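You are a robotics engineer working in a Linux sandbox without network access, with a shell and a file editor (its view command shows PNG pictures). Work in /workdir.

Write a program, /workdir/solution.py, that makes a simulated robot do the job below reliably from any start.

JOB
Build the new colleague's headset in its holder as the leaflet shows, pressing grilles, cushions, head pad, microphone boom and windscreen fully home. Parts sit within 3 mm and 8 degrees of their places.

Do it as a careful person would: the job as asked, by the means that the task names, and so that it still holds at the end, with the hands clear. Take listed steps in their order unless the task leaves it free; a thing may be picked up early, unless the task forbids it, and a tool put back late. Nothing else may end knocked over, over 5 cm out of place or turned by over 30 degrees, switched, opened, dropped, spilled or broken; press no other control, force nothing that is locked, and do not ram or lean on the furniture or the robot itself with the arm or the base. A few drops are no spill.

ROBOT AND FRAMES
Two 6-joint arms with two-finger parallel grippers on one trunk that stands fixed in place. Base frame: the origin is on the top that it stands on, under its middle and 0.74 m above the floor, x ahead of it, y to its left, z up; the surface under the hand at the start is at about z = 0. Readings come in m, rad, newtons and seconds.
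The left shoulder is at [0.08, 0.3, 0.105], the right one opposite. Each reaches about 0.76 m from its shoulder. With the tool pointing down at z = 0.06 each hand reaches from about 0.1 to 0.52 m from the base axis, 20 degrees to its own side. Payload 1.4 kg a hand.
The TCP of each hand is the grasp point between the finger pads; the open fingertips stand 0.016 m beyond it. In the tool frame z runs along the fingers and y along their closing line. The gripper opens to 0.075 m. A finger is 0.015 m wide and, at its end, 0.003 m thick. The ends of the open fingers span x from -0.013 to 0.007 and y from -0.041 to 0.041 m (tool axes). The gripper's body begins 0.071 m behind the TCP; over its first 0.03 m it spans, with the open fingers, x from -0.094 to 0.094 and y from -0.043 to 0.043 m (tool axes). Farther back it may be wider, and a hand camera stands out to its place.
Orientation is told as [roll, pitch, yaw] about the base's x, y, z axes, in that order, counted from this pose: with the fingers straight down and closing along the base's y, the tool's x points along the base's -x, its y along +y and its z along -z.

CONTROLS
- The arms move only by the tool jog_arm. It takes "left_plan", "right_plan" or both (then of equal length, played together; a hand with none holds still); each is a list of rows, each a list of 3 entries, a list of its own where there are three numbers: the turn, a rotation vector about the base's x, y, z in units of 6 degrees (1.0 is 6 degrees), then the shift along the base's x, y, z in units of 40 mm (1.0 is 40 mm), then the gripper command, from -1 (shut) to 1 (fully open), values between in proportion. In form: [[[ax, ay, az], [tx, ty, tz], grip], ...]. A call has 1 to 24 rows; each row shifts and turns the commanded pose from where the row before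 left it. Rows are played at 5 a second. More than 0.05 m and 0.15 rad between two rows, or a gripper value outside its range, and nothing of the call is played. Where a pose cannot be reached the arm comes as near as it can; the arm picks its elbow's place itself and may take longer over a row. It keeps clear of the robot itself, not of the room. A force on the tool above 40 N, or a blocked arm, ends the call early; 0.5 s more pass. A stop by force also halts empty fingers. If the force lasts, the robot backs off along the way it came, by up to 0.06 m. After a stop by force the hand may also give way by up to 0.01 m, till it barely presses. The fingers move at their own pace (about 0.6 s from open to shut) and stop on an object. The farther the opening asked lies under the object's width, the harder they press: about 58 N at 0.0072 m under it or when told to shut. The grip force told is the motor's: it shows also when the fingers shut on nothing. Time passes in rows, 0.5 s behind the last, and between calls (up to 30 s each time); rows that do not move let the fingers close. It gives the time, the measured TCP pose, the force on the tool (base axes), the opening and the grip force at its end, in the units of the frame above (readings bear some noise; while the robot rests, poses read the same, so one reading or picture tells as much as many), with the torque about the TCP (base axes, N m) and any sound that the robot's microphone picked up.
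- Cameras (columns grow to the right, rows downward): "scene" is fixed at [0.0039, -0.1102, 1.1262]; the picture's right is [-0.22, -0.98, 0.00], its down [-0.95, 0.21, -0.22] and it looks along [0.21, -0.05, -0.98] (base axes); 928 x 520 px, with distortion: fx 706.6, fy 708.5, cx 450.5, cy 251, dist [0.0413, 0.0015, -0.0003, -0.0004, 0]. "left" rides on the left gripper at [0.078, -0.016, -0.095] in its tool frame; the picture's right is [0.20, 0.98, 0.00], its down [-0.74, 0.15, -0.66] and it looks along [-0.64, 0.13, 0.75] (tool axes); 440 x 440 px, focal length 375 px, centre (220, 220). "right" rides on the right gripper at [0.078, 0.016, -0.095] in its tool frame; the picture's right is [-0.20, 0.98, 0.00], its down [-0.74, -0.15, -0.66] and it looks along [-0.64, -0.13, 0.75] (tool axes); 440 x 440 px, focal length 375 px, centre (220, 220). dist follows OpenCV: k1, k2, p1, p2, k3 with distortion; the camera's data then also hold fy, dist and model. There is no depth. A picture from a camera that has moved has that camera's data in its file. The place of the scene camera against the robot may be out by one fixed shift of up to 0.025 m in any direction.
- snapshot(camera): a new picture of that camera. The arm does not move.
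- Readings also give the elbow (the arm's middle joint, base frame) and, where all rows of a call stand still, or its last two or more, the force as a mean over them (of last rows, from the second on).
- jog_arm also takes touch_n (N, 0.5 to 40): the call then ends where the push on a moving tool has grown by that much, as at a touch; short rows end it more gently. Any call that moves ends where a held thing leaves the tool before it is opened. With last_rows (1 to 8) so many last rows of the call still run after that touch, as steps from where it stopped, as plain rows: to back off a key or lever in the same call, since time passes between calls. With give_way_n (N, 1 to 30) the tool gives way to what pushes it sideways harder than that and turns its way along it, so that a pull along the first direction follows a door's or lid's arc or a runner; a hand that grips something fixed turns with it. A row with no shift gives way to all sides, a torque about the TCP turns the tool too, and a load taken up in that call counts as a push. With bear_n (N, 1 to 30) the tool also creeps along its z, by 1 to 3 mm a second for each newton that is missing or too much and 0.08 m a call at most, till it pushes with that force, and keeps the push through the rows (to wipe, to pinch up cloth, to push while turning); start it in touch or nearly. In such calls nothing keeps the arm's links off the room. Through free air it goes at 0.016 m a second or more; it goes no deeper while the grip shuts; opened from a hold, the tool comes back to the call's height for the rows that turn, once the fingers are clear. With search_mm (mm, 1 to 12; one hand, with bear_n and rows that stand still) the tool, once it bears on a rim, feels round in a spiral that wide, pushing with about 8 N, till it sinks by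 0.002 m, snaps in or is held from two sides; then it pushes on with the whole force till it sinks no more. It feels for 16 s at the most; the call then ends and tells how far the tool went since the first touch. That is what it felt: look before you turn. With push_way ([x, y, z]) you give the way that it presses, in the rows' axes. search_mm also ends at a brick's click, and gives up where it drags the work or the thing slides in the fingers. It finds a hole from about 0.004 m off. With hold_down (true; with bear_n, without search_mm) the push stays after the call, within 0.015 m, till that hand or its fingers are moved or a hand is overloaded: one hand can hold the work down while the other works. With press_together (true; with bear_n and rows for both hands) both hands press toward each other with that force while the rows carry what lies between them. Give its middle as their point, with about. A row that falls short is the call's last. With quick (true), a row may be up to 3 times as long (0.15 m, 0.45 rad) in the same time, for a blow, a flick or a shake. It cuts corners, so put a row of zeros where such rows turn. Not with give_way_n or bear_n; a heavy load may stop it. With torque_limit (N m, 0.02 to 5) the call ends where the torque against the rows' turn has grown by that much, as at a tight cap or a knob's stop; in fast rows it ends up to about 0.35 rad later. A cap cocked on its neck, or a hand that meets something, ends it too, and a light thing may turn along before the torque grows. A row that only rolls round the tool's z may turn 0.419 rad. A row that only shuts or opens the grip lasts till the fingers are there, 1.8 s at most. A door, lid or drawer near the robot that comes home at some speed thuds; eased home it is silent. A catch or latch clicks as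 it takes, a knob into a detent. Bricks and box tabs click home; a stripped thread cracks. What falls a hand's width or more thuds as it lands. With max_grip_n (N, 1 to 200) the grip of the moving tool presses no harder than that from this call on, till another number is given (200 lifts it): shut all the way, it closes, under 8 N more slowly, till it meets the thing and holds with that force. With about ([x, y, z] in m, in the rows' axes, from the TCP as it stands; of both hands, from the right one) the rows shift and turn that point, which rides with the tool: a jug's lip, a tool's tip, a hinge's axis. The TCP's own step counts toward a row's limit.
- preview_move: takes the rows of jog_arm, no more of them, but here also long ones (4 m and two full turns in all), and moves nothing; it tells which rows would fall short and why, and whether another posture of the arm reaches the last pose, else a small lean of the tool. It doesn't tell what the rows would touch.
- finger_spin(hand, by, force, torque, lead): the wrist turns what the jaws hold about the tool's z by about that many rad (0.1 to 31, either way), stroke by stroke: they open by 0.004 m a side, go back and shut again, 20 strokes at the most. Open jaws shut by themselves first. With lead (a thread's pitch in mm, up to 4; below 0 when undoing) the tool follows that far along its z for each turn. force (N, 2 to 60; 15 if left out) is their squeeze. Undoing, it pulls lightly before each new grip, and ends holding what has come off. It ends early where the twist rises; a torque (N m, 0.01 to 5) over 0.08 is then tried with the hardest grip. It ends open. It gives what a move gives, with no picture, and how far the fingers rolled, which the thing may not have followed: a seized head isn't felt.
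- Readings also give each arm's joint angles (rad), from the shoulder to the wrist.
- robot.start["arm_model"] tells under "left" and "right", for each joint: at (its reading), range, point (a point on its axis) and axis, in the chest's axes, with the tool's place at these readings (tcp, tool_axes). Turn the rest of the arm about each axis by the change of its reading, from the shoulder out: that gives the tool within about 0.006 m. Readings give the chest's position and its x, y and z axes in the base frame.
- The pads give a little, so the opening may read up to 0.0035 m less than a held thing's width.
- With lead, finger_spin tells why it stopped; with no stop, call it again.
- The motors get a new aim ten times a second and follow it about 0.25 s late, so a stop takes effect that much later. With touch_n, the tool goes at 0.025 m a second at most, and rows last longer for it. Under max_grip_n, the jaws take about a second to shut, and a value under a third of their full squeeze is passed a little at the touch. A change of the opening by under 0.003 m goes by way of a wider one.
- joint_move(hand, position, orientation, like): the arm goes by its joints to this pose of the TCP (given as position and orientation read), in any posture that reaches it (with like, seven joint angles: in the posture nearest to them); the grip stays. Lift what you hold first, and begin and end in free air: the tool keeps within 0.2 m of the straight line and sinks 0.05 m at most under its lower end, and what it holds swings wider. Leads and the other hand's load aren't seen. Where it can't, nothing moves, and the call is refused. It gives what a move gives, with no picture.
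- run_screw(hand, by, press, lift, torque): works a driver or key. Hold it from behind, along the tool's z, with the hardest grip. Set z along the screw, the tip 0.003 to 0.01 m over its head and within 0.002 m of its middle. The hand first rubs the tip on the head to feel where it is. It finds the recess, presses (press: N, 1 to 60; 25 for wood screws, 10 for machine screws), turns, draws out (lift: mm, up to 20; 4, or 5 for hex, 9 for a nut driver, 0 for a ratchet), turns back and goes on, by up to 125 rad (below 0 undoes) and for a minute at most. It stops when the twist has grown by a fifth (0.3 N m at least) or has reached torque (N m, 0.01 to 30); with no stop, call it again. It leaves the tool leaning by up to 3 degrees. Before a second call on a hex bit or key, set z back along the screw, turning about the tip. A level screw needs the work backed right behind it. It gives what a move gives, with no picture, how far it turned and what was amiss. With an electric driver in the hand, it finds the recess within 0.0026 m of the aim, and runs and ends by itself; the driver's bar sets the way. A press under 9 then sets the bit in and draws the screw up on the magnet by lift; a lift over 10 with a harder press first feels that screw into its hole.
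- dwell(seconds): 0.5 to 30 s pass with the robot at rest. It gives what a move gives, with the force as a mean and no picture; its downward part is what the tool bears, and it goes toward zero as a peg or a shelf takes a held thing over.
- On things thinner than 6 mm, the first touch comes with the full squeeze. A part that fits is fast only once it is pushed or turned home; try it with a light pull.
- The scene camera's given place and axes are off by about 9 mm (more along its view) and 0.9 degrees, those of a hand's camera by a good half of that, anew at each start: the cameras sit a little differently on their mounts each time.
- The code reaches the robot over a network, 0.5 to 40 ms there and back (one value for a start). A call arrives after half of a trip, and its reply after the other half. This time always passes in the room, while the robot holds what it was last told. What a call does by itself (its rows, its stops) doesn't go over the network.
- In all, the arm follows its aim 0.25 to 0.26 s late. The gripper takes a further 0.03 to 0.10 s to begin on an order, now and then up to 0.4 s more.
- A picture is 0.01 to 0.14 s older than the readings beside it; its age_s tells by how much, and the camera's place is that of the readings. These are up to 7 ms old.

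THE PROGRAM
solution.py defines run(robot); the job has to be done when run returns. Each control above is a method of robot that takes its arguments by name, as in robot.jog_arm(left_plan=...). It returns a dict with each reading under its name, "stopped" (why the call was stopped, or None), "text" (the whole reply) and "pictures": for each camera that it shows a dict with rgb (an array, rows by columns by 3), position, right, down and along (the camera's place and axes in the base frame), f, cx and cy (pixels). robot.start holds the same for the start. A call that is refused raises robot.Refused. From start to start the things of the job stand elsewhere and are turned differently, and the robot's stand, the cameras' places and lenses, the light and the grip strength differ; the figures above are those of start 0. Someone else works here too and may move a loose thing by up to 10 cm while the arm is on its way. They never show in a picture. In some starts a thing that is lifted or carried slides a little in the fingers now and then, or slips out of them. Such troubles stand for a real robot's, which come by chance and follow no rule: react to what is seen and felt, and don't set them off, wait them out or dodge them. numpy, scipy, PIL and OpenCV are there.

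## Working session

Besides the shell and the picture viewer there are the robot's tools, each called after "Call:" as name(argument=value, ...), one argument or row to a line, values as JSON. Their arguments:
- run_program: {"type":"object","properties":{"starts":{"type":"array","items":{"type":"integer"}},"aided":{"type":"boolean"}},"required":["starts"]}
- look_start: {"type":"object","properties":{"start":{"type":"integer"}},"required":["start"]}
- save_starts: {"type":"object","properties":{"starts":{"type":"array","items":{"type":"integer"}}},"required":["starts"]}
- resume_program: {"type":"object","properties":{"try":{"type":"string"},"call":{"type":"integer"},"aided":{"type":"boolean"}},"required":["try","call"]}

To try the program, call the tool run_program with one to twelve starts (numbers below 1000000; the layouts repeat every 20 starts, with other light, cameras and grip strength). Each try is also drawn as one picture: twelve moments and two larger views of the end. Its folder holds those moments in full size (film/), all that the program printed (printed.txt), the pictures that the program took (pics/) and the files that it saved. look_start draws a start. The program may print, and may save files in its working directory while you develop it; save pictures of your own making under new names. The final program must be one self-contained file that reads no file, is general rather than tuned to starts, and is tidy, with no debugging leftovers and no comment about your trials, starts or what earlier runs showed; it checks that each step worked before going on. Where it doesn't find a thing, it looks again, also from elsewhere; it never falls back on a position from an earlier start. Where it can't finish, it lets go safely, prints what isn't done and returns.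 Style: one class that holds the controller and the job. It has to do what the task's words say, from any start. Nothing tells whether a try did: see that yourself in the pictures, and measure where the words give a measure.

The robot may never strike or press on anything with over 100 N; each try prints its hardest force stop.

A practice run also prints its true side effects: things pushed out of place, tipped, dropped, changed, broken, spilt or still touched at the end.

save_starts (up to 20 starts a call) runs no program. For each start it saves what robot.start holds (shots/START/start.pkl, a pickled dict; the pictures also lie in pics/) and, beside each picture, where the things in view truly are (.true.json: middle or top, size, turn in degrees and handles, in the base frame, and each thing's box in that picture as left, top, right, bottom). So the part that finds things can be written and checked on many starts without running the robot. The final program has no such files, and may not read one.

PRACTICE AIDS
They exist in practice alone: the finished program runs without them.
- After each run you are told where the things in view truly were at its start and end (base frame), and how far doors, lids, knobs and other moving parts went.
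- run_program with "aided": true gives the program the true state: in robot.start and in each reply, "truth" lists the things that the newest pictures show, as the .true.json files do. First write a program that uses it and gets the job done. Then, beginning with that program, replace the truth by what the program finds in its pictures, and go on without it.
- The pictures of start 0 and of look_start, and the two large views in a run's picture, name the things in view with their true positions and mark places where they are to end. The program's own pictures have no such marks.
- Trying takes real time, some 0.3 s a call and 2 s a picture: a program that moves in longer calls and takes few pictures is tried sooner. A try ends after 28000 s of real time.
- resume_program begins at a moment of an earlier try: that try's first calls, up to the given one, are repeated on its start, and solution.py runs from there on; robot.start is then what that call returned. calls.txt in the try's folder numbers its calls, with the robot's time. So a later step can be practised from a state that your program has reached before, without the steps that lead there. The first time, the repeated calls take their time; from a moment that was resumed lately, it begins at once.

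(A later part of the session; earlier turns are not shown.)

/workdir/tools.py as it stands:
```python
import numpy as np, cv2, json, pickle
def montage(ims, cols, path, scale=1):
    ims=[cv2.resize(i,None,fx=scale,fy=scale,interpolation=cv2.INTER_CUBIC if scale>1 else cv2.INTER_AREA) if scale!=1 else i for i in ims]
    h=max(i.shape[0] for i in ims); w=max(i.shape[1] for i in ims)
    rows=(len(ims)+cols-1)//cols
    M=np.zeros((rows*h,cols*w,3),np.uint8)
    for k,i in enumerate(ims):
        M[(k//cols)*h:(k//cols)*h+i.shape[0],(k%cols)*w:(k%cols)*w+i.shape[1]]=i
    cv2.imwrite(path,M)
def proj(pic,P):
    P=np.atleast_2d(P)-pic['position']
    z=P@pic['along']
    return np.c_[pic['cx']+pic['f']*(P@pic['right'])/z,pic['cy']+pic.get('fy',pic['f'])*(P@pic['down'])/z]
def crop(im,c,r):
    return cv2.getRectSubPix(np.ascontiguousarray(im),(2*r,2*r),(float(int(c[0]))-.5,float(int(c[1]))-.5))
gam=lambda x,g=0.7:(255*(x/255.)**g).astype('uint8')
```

Call:
run_program(
  starts=[126,127,128,129,130,131,132,133,134,135],
)

```text
start 126: the program ran to its end; ended at 844 s after 674 calls; force stops 0; side effects: none; picture: runs/057_start126/film.png
truly, at the start (base frame, m): radio board middle [0.13, 0.085, 0.006], turned 103.0 degrees; headset battery middle [0.257, -0.301, 0.006], turned 36.0 degrees; speaker middle [0.105, -0.012, 0.006], turned 19.0 degrees; speaker middle [0.511, -0.257, 0.006], turned -102.0 degrees; speaker grille middle [0.237, -0.207, 0.005], turned 173.0 degrees; ear cushion middle [0.253, -0.007, 0.013], turned 115.0 degrees; speaker grille middle [0.328, -0.429, 0.005], turned 121.0 degrees; ear cushion middle [0.448, -0.31, 0.013], turned -86.0 degrees; head pad middle [0.654, -0.499, 0.012], turned -139.0 degrees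; microphone boom middle [0.252, 0.233, 0.006], turned 50.0 degrees; foam windscreen middle [0.65, -0.407, 0.011], turned 43.0 degrees; leaflet middle [0.529, 0.063, 0.133], turned -42.0 degrees; headset frame middle [0.378, -0.117, 0.041], turned -45.0 degrees
truly, at the end (base frame, m): speaker grille middle [0.305, -0.12, 0.055], turned 145.0 degrees; ear cushion middle [0.374, -0.192, 0.057], turned 107.0 degrees; speaker grille middle [0.374, -0.192, 0.055], turned 144.0 degrees; ear cushion middle [0.305, -0.12, 0.057], turned -45.0 degrees; head pad middle [0.446, -0.054, 0.044], turned -46.0 degrees; microphone boom middle [0.234, -0.188, 0.037], turned -46.0 degrees; foam windscreen middle [0.191, -0.23, 0.037], turned -46.0 degrees; headset frame middle [0.378, -0.118, 0.041], turned -46.0 degrees

start 127: the program ran to its end; ended at 720 s after 617 calls; force stops 0; side effects: none; picture: runs/057_start127/film.png
truly, at the start (base frame, m): radio board middle [0.117, -0.179, 0.006], turned -170.0 degrees; headset battery middle [0.539, -0.532, 0.006], turned 63.0 degrees; speaker middle [0.136, 0.036, 0.006], turned 83.0 degrees; speaker middle [0.581, -0.193, 0.006], turned 90.0 degrees; speaker grille middle [0.099, 0.155, 0.005], turned -122.0 degrees; ear cushion middle [0.248, 0.035, 0.013], turned 75.0 degrees; speaker grille middle [0.449, -0.418, 0.005], turned -156.0 degrees; ear cushion middle [0.457, -0.283, 0.013], turned -120.0 degrees; head pad middle [0.41, -0.333, 0.012], turned -32.0 degrees; microphone boom middle [0.273, 0.214, 0.006], turned 11.0 degrees; foam windscreen middle [0.575, -0.411, 0.011], turned 81.0 degrees; headset frame middle [0.378, -0.117, 0.041], turned -45.0 degrees; leaflet middle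 [0.558, 0.063, 0.133], turned -45.0 degrees
truly, at the end (base frame, m): speaker grille middle [0.375, -0.191, 0.055], turned -156.0 degrees; ear cushion middle [0.375, -0.191, 0.057], turned 100.0 degrees; speaker grille middle [0.305, -0.119, 0.055], turned -76.0 degrees; ear cushion middle [0.305, -0.119, 0.057], turned -54.0 degrees; head pad middle [0.445, -0.052, 0.044], turned -46.0 degrees; microphone boom middle [0.235, -0.188, 0.037], turned -46.0 degrees; foam windscreen middle [0.191, -0.23, 0.037], turned -46.0 degrees; headset frame middle [0.379, -0.117, 0.041], turned -46.0 degrees

start 128: the program ran to its end; ended at 831 s after 669 calls; force stops 0; side effects: none; picture: runs/057_start128/film.png
truly, at the start (base frame, m): radio board middle [0.305, 0.019, 0.006], turned -103.0 degrees; headset battery middle [0.379, -0.53, 0.006], turned 116.0 degrees; speaker middle [0.017, 0.108, 0.006], turned -12.0 degrees; speaker middle [0.475, -0.317, 0.006], turned 113.0 degrees; speaker grille middle [0.195, -0.03, 0.005], turned 68.0 degrees; ear cushion middle [0.215, 0.07, 0.013], turned 27.0 degrees; speaker grille middle [0.346, -0.417, 0.005], turned -73.0 degrees; ear cushion middle [0.715, -0.195, 0.013], turned 102.0 degrees; head pad middle [0.544, -0.348, 0.012], turned 139.0 degrees; microphone boom middle [0.186, 0.206, 0.006], turned 31.0 degrees; foam windscreen middle [0.665, -0.284, 0.011], turned 22.0 degrees; headset frame middle [0.378, -0.117, 0.041], turned -45.0 degrees; leaflet middle [0.569, 0.054, 0.133], turned -47.0 degrees
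truly, at the end (base frame, m): speaker grille middle [0.305, -0.119, 0.055], turned 55.0 degrees; ear cushion middle [0.305, -0.119, 0.057], turned 35.0 degrees; speaker grille middle [0.376, -0.19, 0.055], turned -66.0 degrees; ear cushion middle [0.376, -0.19, 0.057], turned 65.0 degrees; head pad middle [0.445, -0.051, 0.044], turned -45.0 degrees; microphone boom middle [0.236, -0.188, 0.037], turned -45.0 degrees; foam windscreen middle [0.192, -0.231, 0.037], turned -45.0 degrees; headset frame middle [0.379, -0.116, 0.041], turned -45.0 degrees

start 129: the program ran to its end; ended at 769 s after 639 calls; force stops 0; side effects: none; picture: runs/057_start129/film.png
truly, at the start (base frame, m): radio board middle [0.394, 0.318, 0.006], turned -1.0 degrees; headset battery middle [0.036, 0.097, 0.006], turned 94.0 degrees; speaker middle [0.44, 0.486, 0.006], turned -149.0 degrees; speaker middle [0.246, -0.111, 0.006], turned 146.0 degrees; speaker grille middle [0.622, 0.554, 0.005], turned -89.0 degrees; ear cushion middle [0.552, 0.162, 0.013], turned 119.0 degrees; speaker grille middle [0.298, -0.226, 0.005], turned 33.0 degrees; ear cushion middle [0.144, 0.059, 0.013], turned 180.0 degrees; head pad middle [0.167, 0.213, 0.012], turned -159.0 degrees; microphone boom middle [0.578, 0.388, 0.006], turned -63.0 degrees; foam windscreen middle [0.188, -0.06, 0.011], turned -6.0 degrees; leaflet middle [0.558, -0.063, 0.133], turned -135.0 degrees; headset frame middle [0.378, 0.117, 0.041], turned -135.0 degrees
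truly, at the end (base frame, m): speaker grille middle [0.305, 0.119, 0.055], turned -75.0 degrees; ear cushion middle [0.305, 0.119, 0.057], turned 55.0 degrees; speaker grille middle [0.376, 0.19, 0.055], turned 35.0 degrees; ear cushion middle [0.376, 0.19, 0.057], turned 167.0 degrees; head pad middle [0.445, 0.05, 0.044], turned -135.0 degrees; microphone boom middle [0.306, 0.259, 0.037], turned -134.0 degrees; foam windscreen middle [0.262, 0.301, 0.036], turned -135.0 degrees; headset frame middle [0.379, 0.116, 0.041], turned -135.0 degrees

start 130: the program ran to its end; ended at 872 s after 706 calls; force stops 0; side effects: none; picture: runs/057_start130/film.png
truly, at the start (base frame, m): radio board middle [0.242, 0.011, 0.006], turned 138.0 degrees; headset battery middle [0.183, -0.41, 0.006], turned 93.0 degrees; speaker middle [0.385, 0.117, 0.006], turned 131.0 degrees; speaker middle [0.159, -0.266, 0.006], turned 141.0 degrees; speaker grille middle [0.14, 0.214, 0.005], turned -69.0 degrees; ear cushion middle [0.483, 0.177, 0.013], turned 140.0 degrees; speaker grille middle [0.135, -0.161, 0.005], turned -65.0 degrees; head pad middle [0.084, -0.466, 0.012], turned 132.0 degrees; microphone boom middle [0.276, 0.138, 0.006], turned 10.0 degrees; foam windscreen middle [0.302, -0.466, 0.011], turned 32.0 degrees; leaflet middle [0.523, -0.147, 0.133], turned -94.0 degrees; headset frame middle [0.284, -0.15, 0.041], turned -90.0 degrees
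truly, at the end (base frame, m): speaker grille middle [0.229, -0.2, 0.055], turned 9.0 degrees; ear cushion middle [0.229, -0.2, 0.057], turned -147.0 degrees; speaker grille middle [0.231, -0.1, 0.055], turned -41.0 degrees; ear cushion middle [0.231, -0.1, 0.057], turned -102.0 degrees; head pad middle [0.377, -0.154, 0.044], turned -91.0 degrees; microphone boom middle [0.134, -0.096, 0.037], turned -93.0 degrees; foam windscreen middle [0.073, -0.094, 0.036], turned -93.0 degrees; headset frame middle [0.284, -0.151, 0.041], turned -92.0 degrees

start 131: the program ran to its end; ended at 856 s after 696 calls; force stops 0; side effects: none; picture: runs/057_start131/film.png
truly, at the start (base frame, m): radio board middle [0.151, -0.116, 0.006], turned -143.0 degrees; headset battery middle [0.188, -0.3, 0.006], turned 131.0 degrees; speaker middle [0.303, -0.037, 0.006], turned 48.0 degrees; speaker middle [0.355, -0.425, 0.006], turned 65.0 degrees; speaker grille middle [0.25, 0.177, 0.005], turned 153.0 degrees; ear cushion middle [0.113, 0.09, 0.013], turned 57.0 degrees; speaker grille middle [0.164, -0.593, 0.005], turned -121.0 degrees; ear cushion middle [0.237, -0.38, 0.013], turned -47.0 degrees; head pad middle [0.267, -0.49, 0.012], turned 121.0 degrees; microphone boom middle [0.327, 0.165, 0.006], turned 9.0 degrees; foam windscreen middle [0.51, -0.503, 0.011], turned 29.0 degrees
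truly, at the end (base frame, m): speaker grille middle [0.281, -0.25, 0.055], turned -150.0 degrees; ear cushion middle [0.281, -0.25, 0.057], turned 83.0 degrees; speaker grille middle [0.281, -0.15, 0.055], turned -120.0 degrees; ear cushion middle [0.281, -0.15, 0.057], turned -67.0 degrees; head pad middle [0.429, -0.2, 0.044], turned -90.0 degrees; microphone boom middle [0.184, -0.149, 0.037], turned -91.0 degrees; foam windscreen middle [0.123, -0.148, 0.037], turned -91.0 degrees; headset frame middle [0.335, -0.2, 0.041], turned -90.0 degrees

start 132: the program ran to its end; ended at 916 s after 776 calls; force stops 0; side effects: none; picture: runs/057_start132/film.png
truly, at the start (base frame, m): radio board middle [0.136, -0.11, 0.006], turned 172.0 degrees; headset battery middle [0.254, -0.339, 0.006], turned 32.0 degrees; speaker middle [0.247, 0.148, 0.006], turned 19.0 degrees; speaker middle [0.401, -0.434, 0.006], turned 97.0 degrees; speaker grille middle [0.131, 0.007, 0.005], turned -69.0 degrees; ear cushion middle [0.24, 0.253, 0.013], turned 7.0 degrees; speaker grille middle [0.067, -0.498, 0.005], turned -116.0 degrees; ear cushion middle [0.291, -0.616, 0.013], turned -164.0 degrees; head pad middle [0.205, -0.4, 0.012], turned -58.0 degrees; microphone boom middle [0.466, 0.106, 0.006], turned 2.0 degrees; foam windscreen middle [0.443, -0.597, 0.011], turned -26.0 degrees; headset frame middle [0.334, -0.2, 0.041], turned -90.0 degrees; leaflet middle [0.577, -0.204, 0.133], turned -88.0 degrees
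truly, at the end (base frame, m): speaker grille middle [0.28, -0.25, 0.055], turned -40.0 degrees; ear cushion middle [0.28, -0.25, 0.057], turned 59.0 degrees; speaker grille middle [0.281, -0.15, 0.055], turned -100.0 degrees; ear cushion middle [0.281, -0.15, 0.057], turned -156.0 degrees; head pad middle [0.428, -0.202, 0.044], turned -91.0 degrees; microphone boom middle [0.184, -0.149, 0.036], turned -91.0 degrees; headset frame middle [0.335, -0.201, 0.041], turned -91.0 degrees

start 133: the program ran to its end; ended at 825 s after 712 calls; force stops 0; side effects: none; picture: runs/057_start133/film.png
truly, at the start (base frame, m): radio board middle [0.123, 0.167, 0.006], turned 170.0 degrees; headset battery middle [0.29, -0.277, 0.006], turned 115.0 degrees; speaker middle [0.232, -0.185, 0.006], turned -106.0 degrees; speaker middle [0.49, -0.293, 0.006], turned -8.0 degrees; speaker grille middle [0.104, -0.091, 0.005], turned 126.0 degrees; ear cushion middle [0.261, 0.023, 0.013], turned -79.0 degrees; speaker grille middle [0.379, -0.416, 0.005], turned -8.0 degrees; ear cushion middle [0.52, -0.556, 0.013], turned -25.0 degrees; head pad middle [0.552, -0.432, 0.012], turned 134.0 degrees; microphone boom middle [0.086, 0.09, 0.006], turned 58.0 degrees; foam windscreen middle [0.676, -0.285, 0.011], turned 84.0 degrees; headset frame middle [0.378, -0.117, 0.041], turned -45.0 degrees; leaflet middle [0.489, 0.102, 0.133], turned -45.0 degrees
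truly, at the end (base frame, m): speaker grille middle [0.305, -0.119, 0.055], turned 64.0 degrees; ear cushion middle [0.374, -0.191, 0.057], turned -131.0 degrees; speaker grille middle [0.374, -0.191, 0.055], turned 4.0 degrees; ear cushion middle [0.305, -0.119, 0.057], turned 132.0 degrees; head pad middle [0.446, -0.053, 0.044], turned -46.0 degrees; microphone boom middle [0.234, -0.187, 0.037], turned -47.0 degrees; foam windscreen middle [0.19, -0.229, 0.037], turned -47.0 degrees; headset frame middle [0.379, -0.118, 0.041], turned -46.0 degrees

start 134: the program ran to its end; ended at 1179 s after 837 calls; force stops 0; side effects: none; picture: runs/057_start134/film.png
truly, at the start (base frame, m): radio board middle [0.117, 0.016, 0.006], turned 38.0 degrees; headset battery middle [0.176, -0.152, 0.006], turned -87.0 degrees; speaker middle [0.088, -0.053, 0.006], turned 51.0 degrees; speaker middle [0.686, -0.154, 0.006], turned -3.0 degrees; speaker grille middle [0.233, 0.213, 0.005], turned 12.0 degrees; ear cushion middle [0.164, 0.133, 0.013], turned 56.0 degrees; speaker grille middle [0.425, -0.243, 0.005], turned 60.0 degrees; ear cushion middle [0.482, -0.155, 0.013], turned 180.0 degrees; head pad middle [0.134, -0.124, 0.012], turned -148.0 degrees; microphone boom middle [0.058, 0.132, 0.006], turned 56.0 degrees; foam windscreen middle [0.536, -0.381, 0.011], turned 82.0 degrees; headset frame middle [0.307, -0.046, 0.041], turned -45.0 degrees; leaflet middle [0.536, 0.066, 0.133], turned -47.0 degrees
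truly, at the end (base frame, m): ear cushion middle [0.304, -0.12, 0.057], turned 88.0 degrees; speaker grille middle [0.234, -0.049, 0.055], turned 55.0 degrees; ear cushion middle [0.234, -0.049, 0.057], turned 125.0 degrees; head pad middle [0.374, 0.019, 0.044], turned -45.0 degrees; microphone boom middle [0.165, -0.117, 0.038], turned -45.0 degrees; foam windscreen middle [0.122, -0.16, 0.038], turned -45.0 degrees

start 135: the program ran to its end; ended at 805 s after 743 calls; force stops 0; side effects: none; picture: runs/057_start135/film.png
truly, at the start (base frame, m): radio board middle [0.423, -0.006, 0.006], turned 64.0 degrees; headset battery middle [0.209, -0.384, 0.006], turned 75.0 degrees; speaker middle [0.264, -0.027, 0.006], turned -60.0 degrees; speaker middle [0.261, -0.481, 0.006], turned 149.0 degrees; speaker grille middle [0.168, -0.008, 0.005], turned -71.0 degrees; ear cushion middle [0.469, 0.169, 0.013], turned 4.0 degrees; speaker grille middle [0.328, -0.688, 0.005], turned -48.0 degrees; ear cushion middle [0.394, -0.451, 0.013], turned -56.0 degrees; head pad middle [0.318, -0.566, 0.012], turned -120.0 degrees; microphone boom middle [0.344, 0.11, 0.006], turned 25.0 degrees; foam windscreen middle [0.457, -0.575, 0.011], turned -27.0 degrees; headset frame middle [0.334, -0.2, 0.041], turned -90.0 degrees
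truly, at the end (base frame, m): speaker grille middle [0.281, -0.15, 0.055], turned -70.0 degrees; ear cushion middle [0.281, -0.25, 0.057], turned -46.0 degrees; speaker grille middle [0.281, -0.25, 0.055], turned -80.0 degrees; ear cushion middle [0.281, -0.15, 0.057], turned -69.0 degrees; head pad middle [0.429, -0.2, 0.044], turned -90.0 degrees; microphone boom middle [0.183, -0.151, 0.036], turned -90.0 degrees; foam windscreen middle [0.122, -0.151, 0.035], turned -90.0 degrees; headset frame middle [0.335, -0.2, 0.041], turned -90.0 degrees
```

```bash
cd /workdir && for s in 126 127 128 129 130 131 132 133 134 135; do echo "== $s"; cat runs/057_start$s/printed.txt; echo; grep -c . runs/057_start$s/calls.txt; done; tail -5 runs/057_start134/calls.txt | cut -c1-400; ls runs/057_start134 runs/057_start134/film; cat rawpics.py
```

```text
== 126

674
== 127

617
== 128

669
== 129

639
== 130

706
== 131

696
== 132

776
== 133

712
== 134

837
== 135

743
833 1172.2 s snapshot
834 1173.6 s jog_arm
835 1173.6 s snapshot
836 1173.9 s preview_move
837 1179.2 s jog_arm
runs/057_start134:
calls.txt
film
film.png
pics
printed.txt
solution.py

runs/057_start134/film:
00_0s.png
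01_35s.png
02_87s.png
03_129s.png
04_209s.png
05_291s.png
06_453s.png
07_624s.png
08_743s.png
09_862s.png
10_1045s.png
11_1179s.png
"""python3 rawpics.py RUN half t0 t1 [every]: hand pictures of a run without calls.pkl between these robot times."""
import sys,glob,os
from tools import *
f='runs/'+sys.argv[1]; h=int(sys.argv[2]); t0,t1=map(float,sys.argv[3:5]); ev=int(sys.argv[5]) if len(sys.argv)>5 else 1
L=[l.split() for l in open(f+'/calls.txt')]; S=[(int(l[0]),float(l[1])) for l in L if l[3]=='snapshot']
P=sorted((p for p in glob.glob(f+'/pics/*.png') if not os.path.basename(p).startswith('000')),key=lambda p:int(os.path.basename(p).split('_')[0]))
print(len(S),len(P)); ims=[]
for (k,t),p in zip(S,P):
    if t0<=t<=t1:
        im=gam(cv2.imread(p))
        if 'scene' not in p: im=im[::-1,::-1]; y=min(245,440-h); im=im[y-h:y+h,220-h:220+h]
        im=cv2.resize(im,(300,300),interpolation=cv2.INTER_CUBIC); cv2.putText(im,'%d %.0fs'%(k,t),(3,14),0,.5,(0,255,0),1); ims.append(im)
ims=ims[::ev][:20]
if os.path.exists('v/a.png'): os.remove('v/a.png')
montage(ims,min(5,len(ims)),'v/a.png')
```

View /workdir/runs/057_start132/film.png

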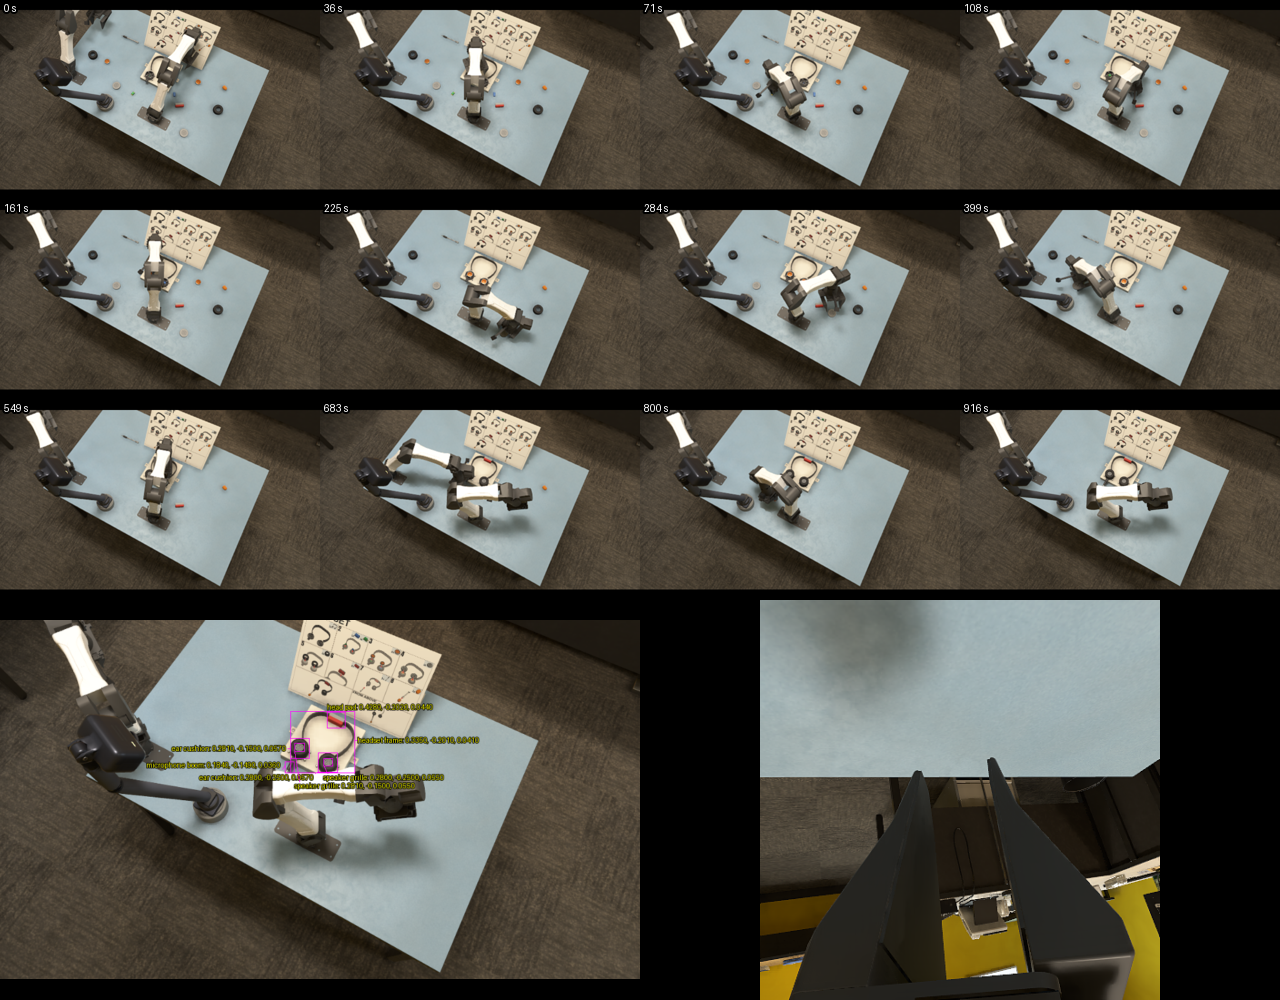

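View /workdir/runs/057_start134/film.png

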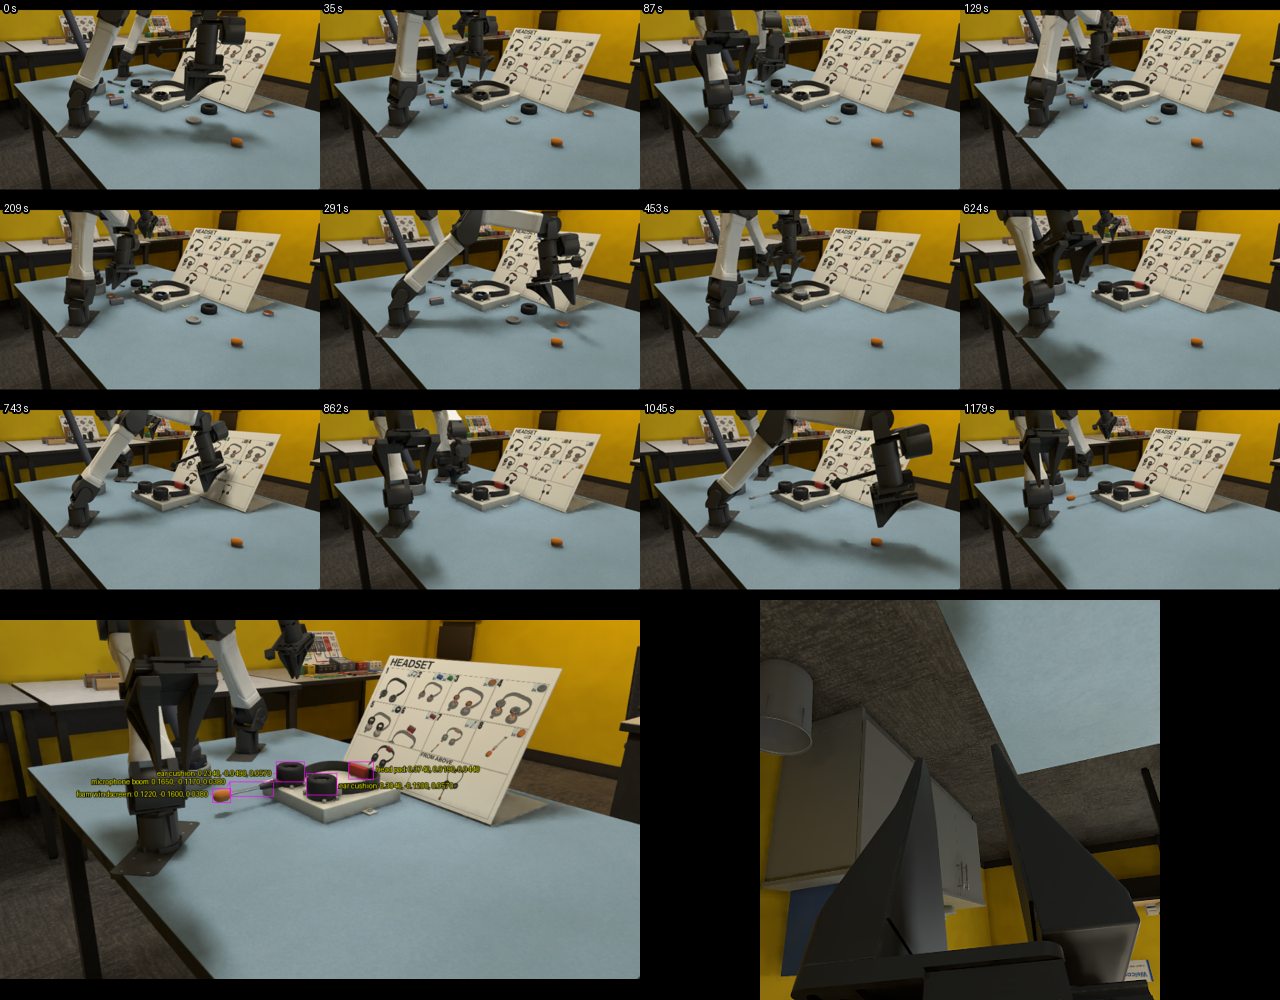

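```bash
cd /workdir && python3 rawpics.py 057_start132 220 860 916 && cp v/a.png v/b132.png; python3 rawpics.py 057_start134 220 300 560 3 && cp v/a.png v/b134.png; tail -30 runs/057_start132/calls.txt
```

```text
290 290
268 268
747 875.5 s jog_arm
748 875.5 s snapshot
749 877.1 s jog_arm
750 877.2 s snapshot
751 878.8 s jog_arm
752 878.8 s snapshot
753 881.0 s jog_arm
754 882.5 s jog_arm
755 882.5 s snapshot
756 883.1 s preview_move
757 888.4 s jog_arm
758 893.4 s jog_arm
759 893.4 s snapshot
760 894.6 s jog_arm
761 894.6 s snapshot
762 896.3 s jog_arm
763 896.3 s snapshot
764 897.9 s jog_arm
765 897.9 s snapshot
766 899.5 s jog_arm
767 900.6 s jog_arm
768 902.2 s jog_arm
769 903.1 s jog_arm
770 903.2 s snapshot
771 904.5 s jog_arm
772 904.5 s snapshot
773 904.8 s preview_move
774 910.1 s jog_arm
775 915.4 s jog_arm
776 916.1 s jog_arm
```

View /workdir/v/b132.png

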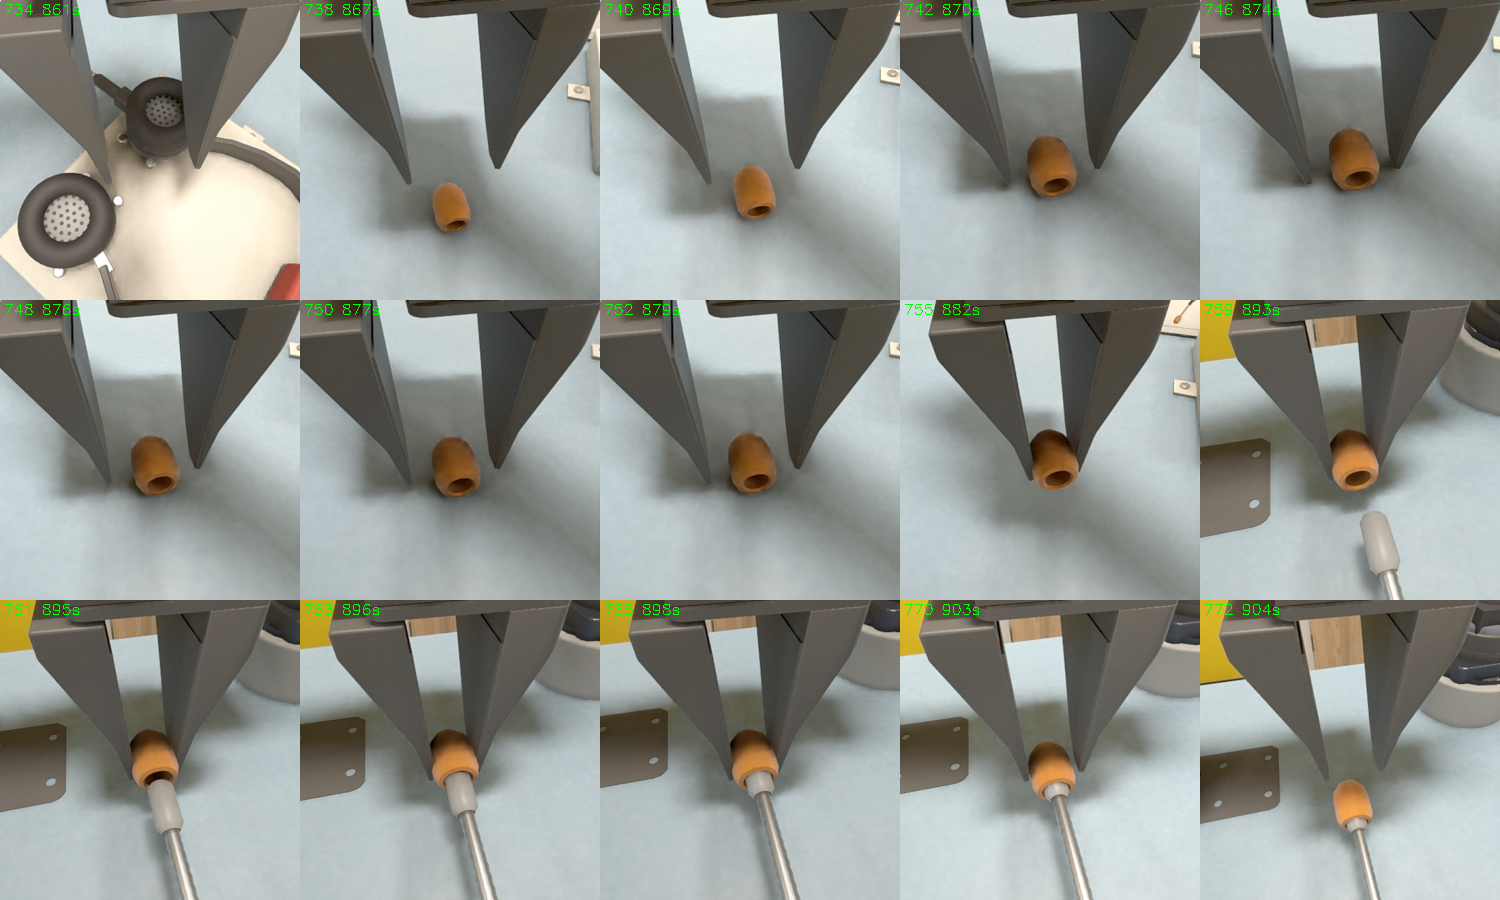

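View /workdir/v/b134.png

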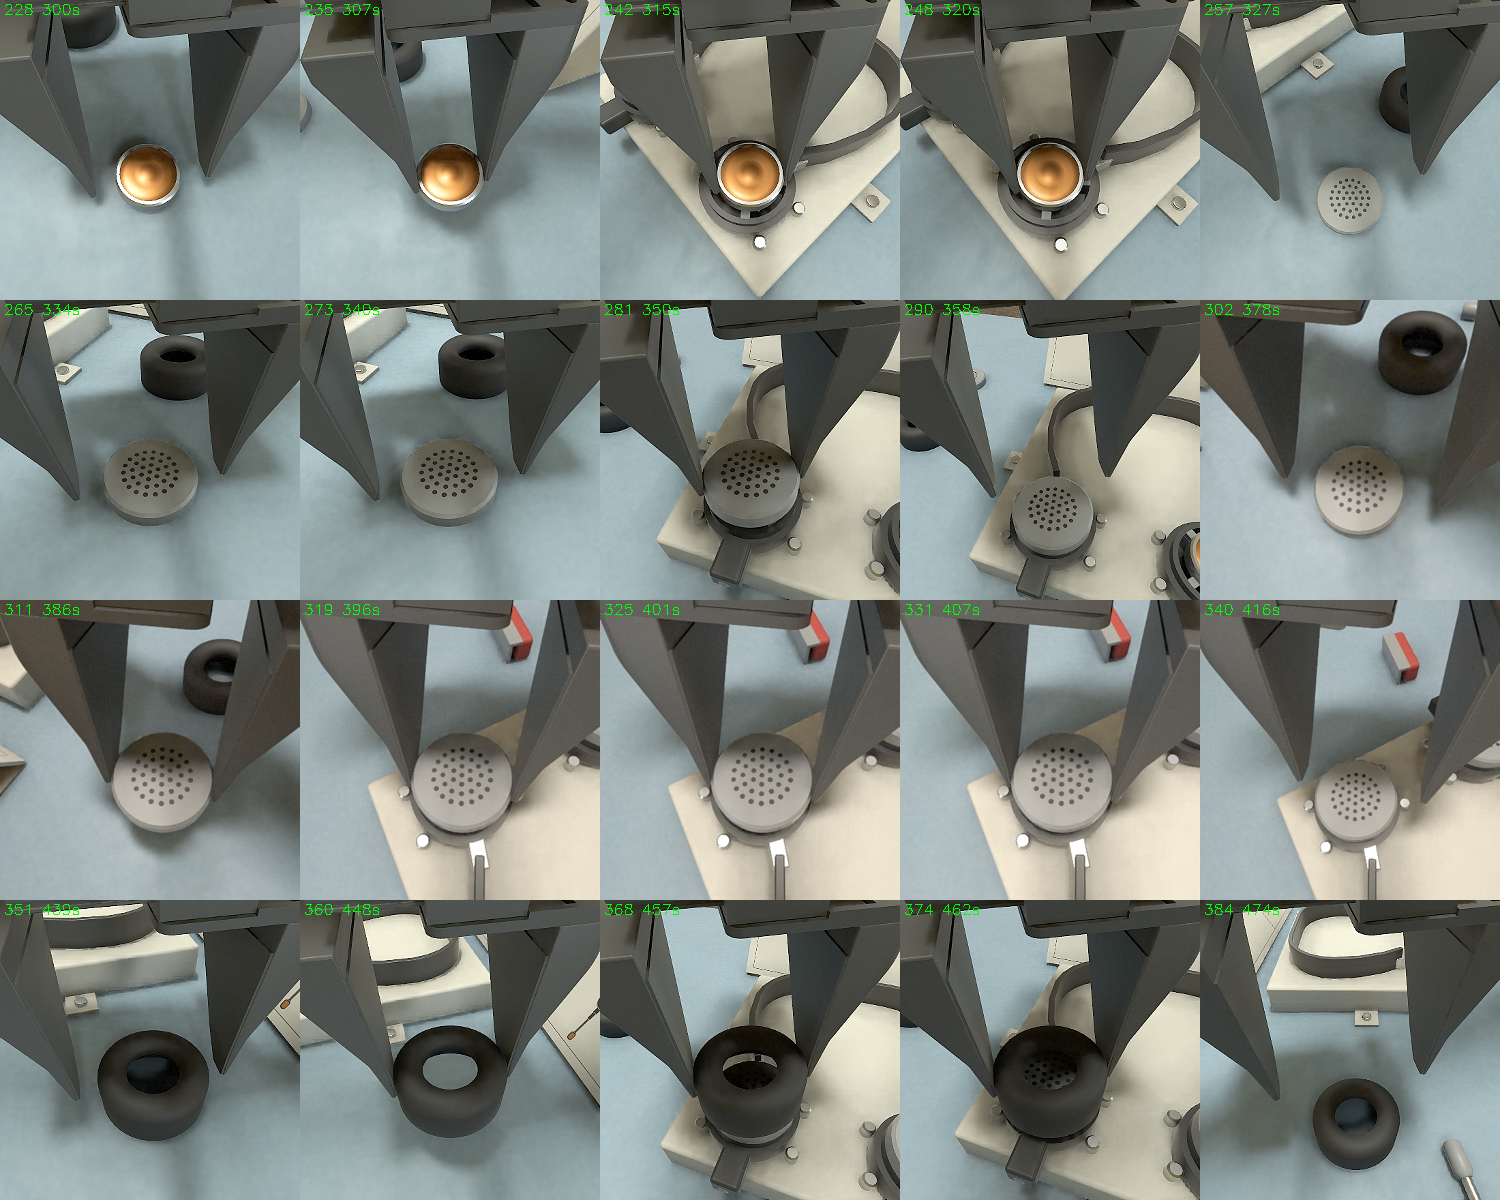

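```bash
cd /workdir && cat > sheet.py <<'EOF'
import sys,glob,os
from tools import *
for s in sys.argv[2:]:
    f='runs/%s_start%s'%(sys.argv[1],s)
    L=[l.split() for l in open(f+'/calls.txt')]; S=[(int(l[0]),float(l[1])) for l in L if l[3]=='snapshot']
    P=sorted((p for p in glob.glob(f+'/pics/*.png') if not os.path.basename(p).startswith('000')),key=lambda p:int(os.path.basename(p).split('_')[0]))
    ims=[]
    for (k,t),p in zip(S,P):
        if 'scene' in p: continue
        im=gam(cv2.imread(p))[::-1,::-1][115:375,90:350]
        im=cv2.resize(im,(130,130),interpolation=cv2.INTER_AREA); cv2.putText(im,'%.0f%s'%(t,'L' if 'left' in p else 'R'),(2,11),0,.4,(0,255,0),1); ims.append(im)
    ims=ims[16::2]
    print(s,len(ims)); montage(ims,13,'v/s%s.png'%s)
EOF
python3 sheet.py 057 126 127 128 129 130 131 132 133 134 135
```

```text
126 106
127 102
128 108
129 101
130 117
131 118
132 137
133 119
134 124
135 132
```

View /workdir/v/s126.png

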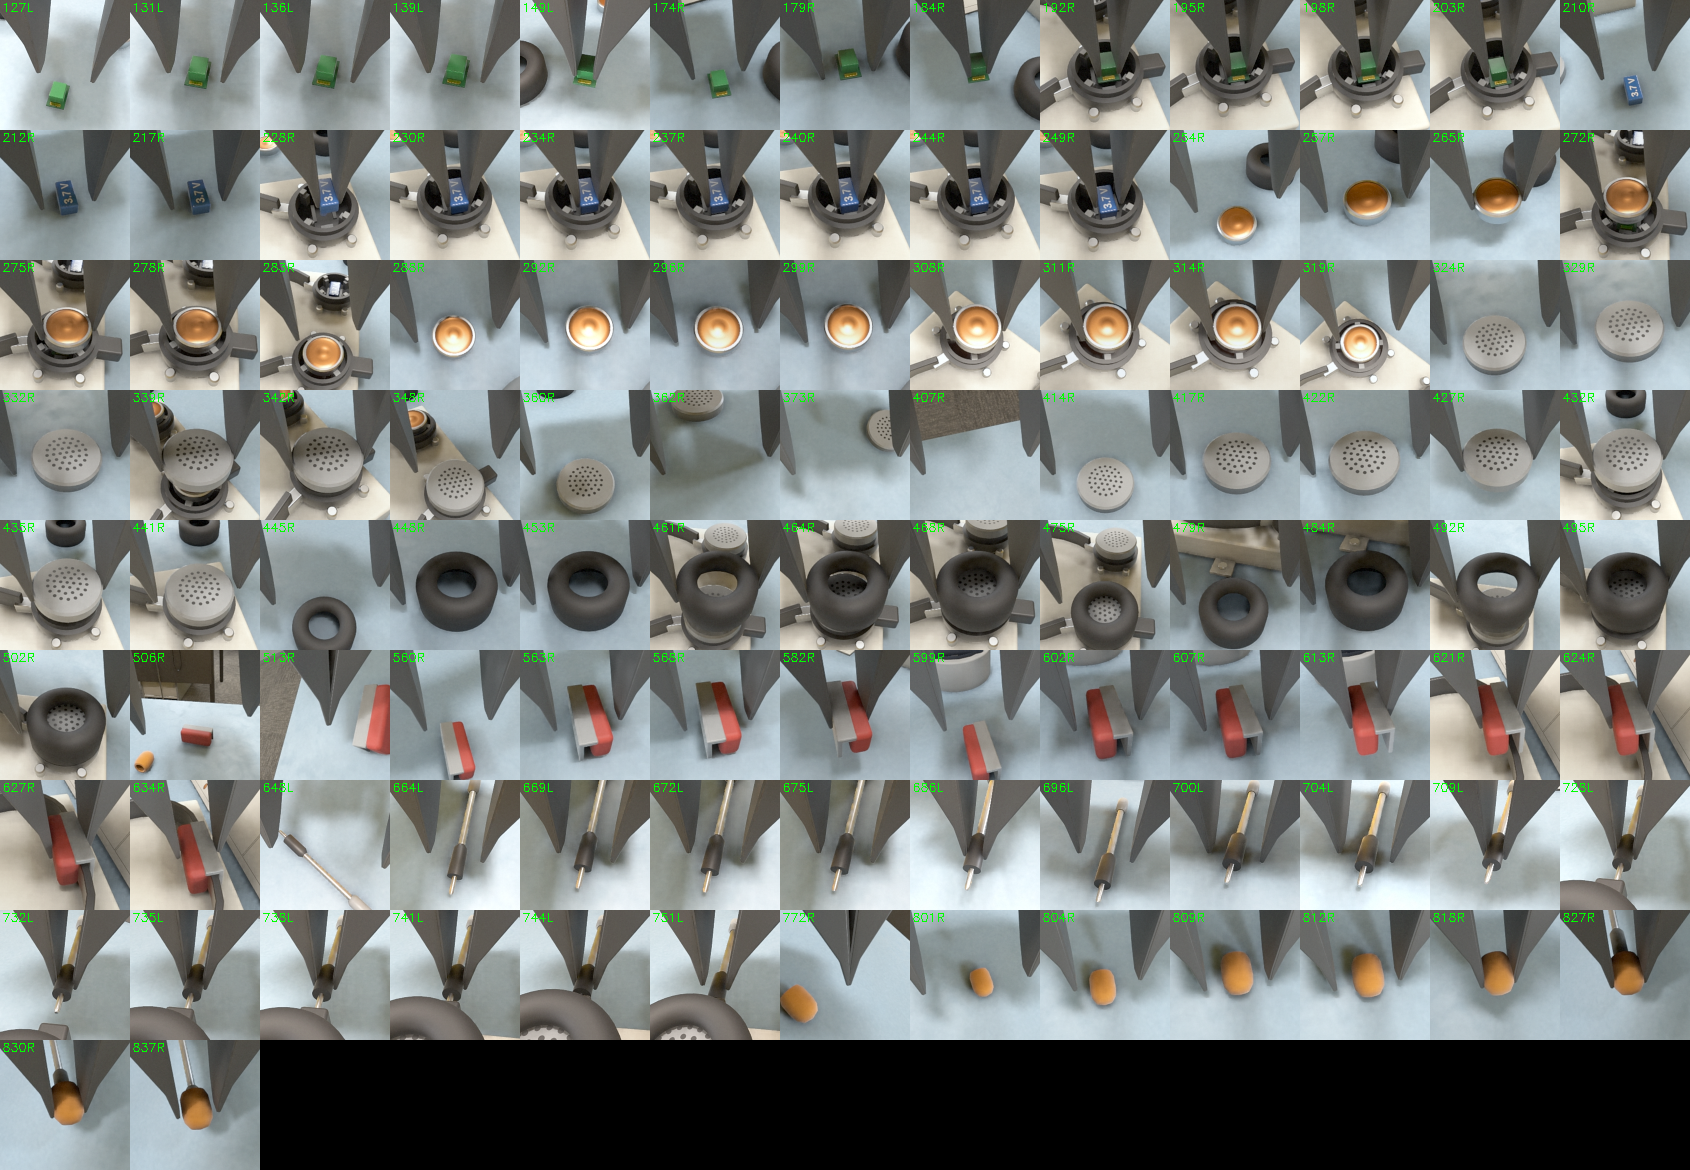

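View /workdir/v/s127.png

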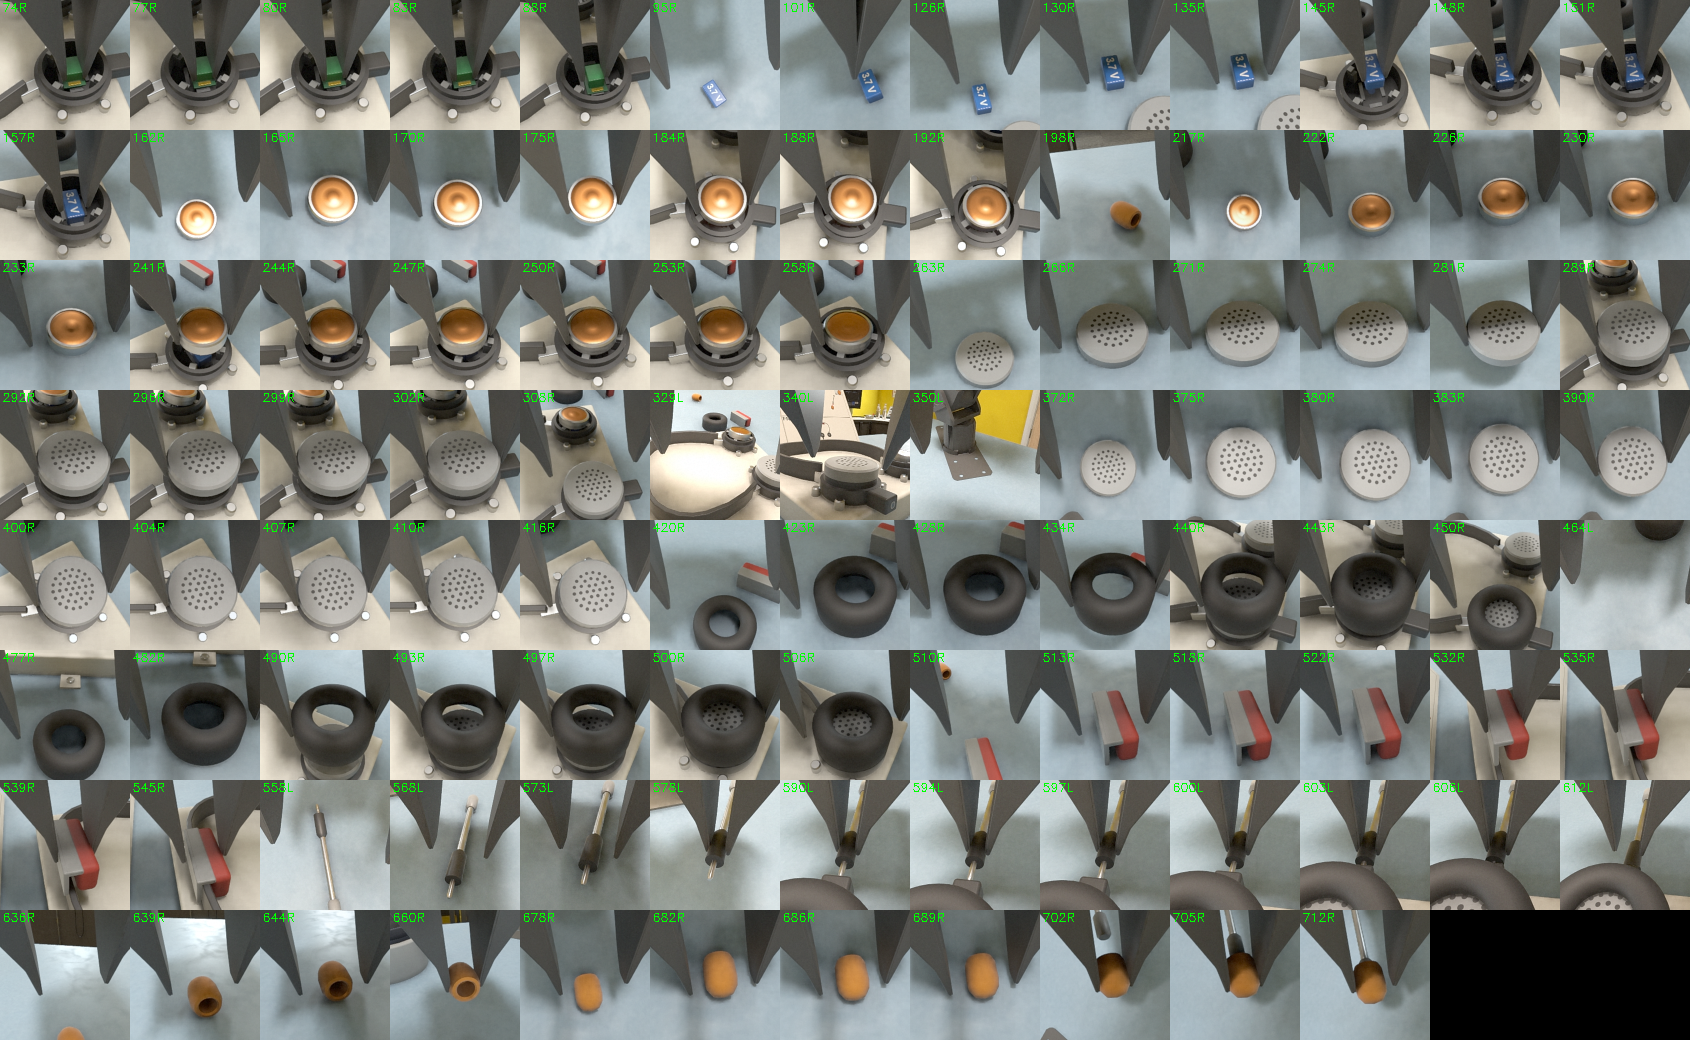

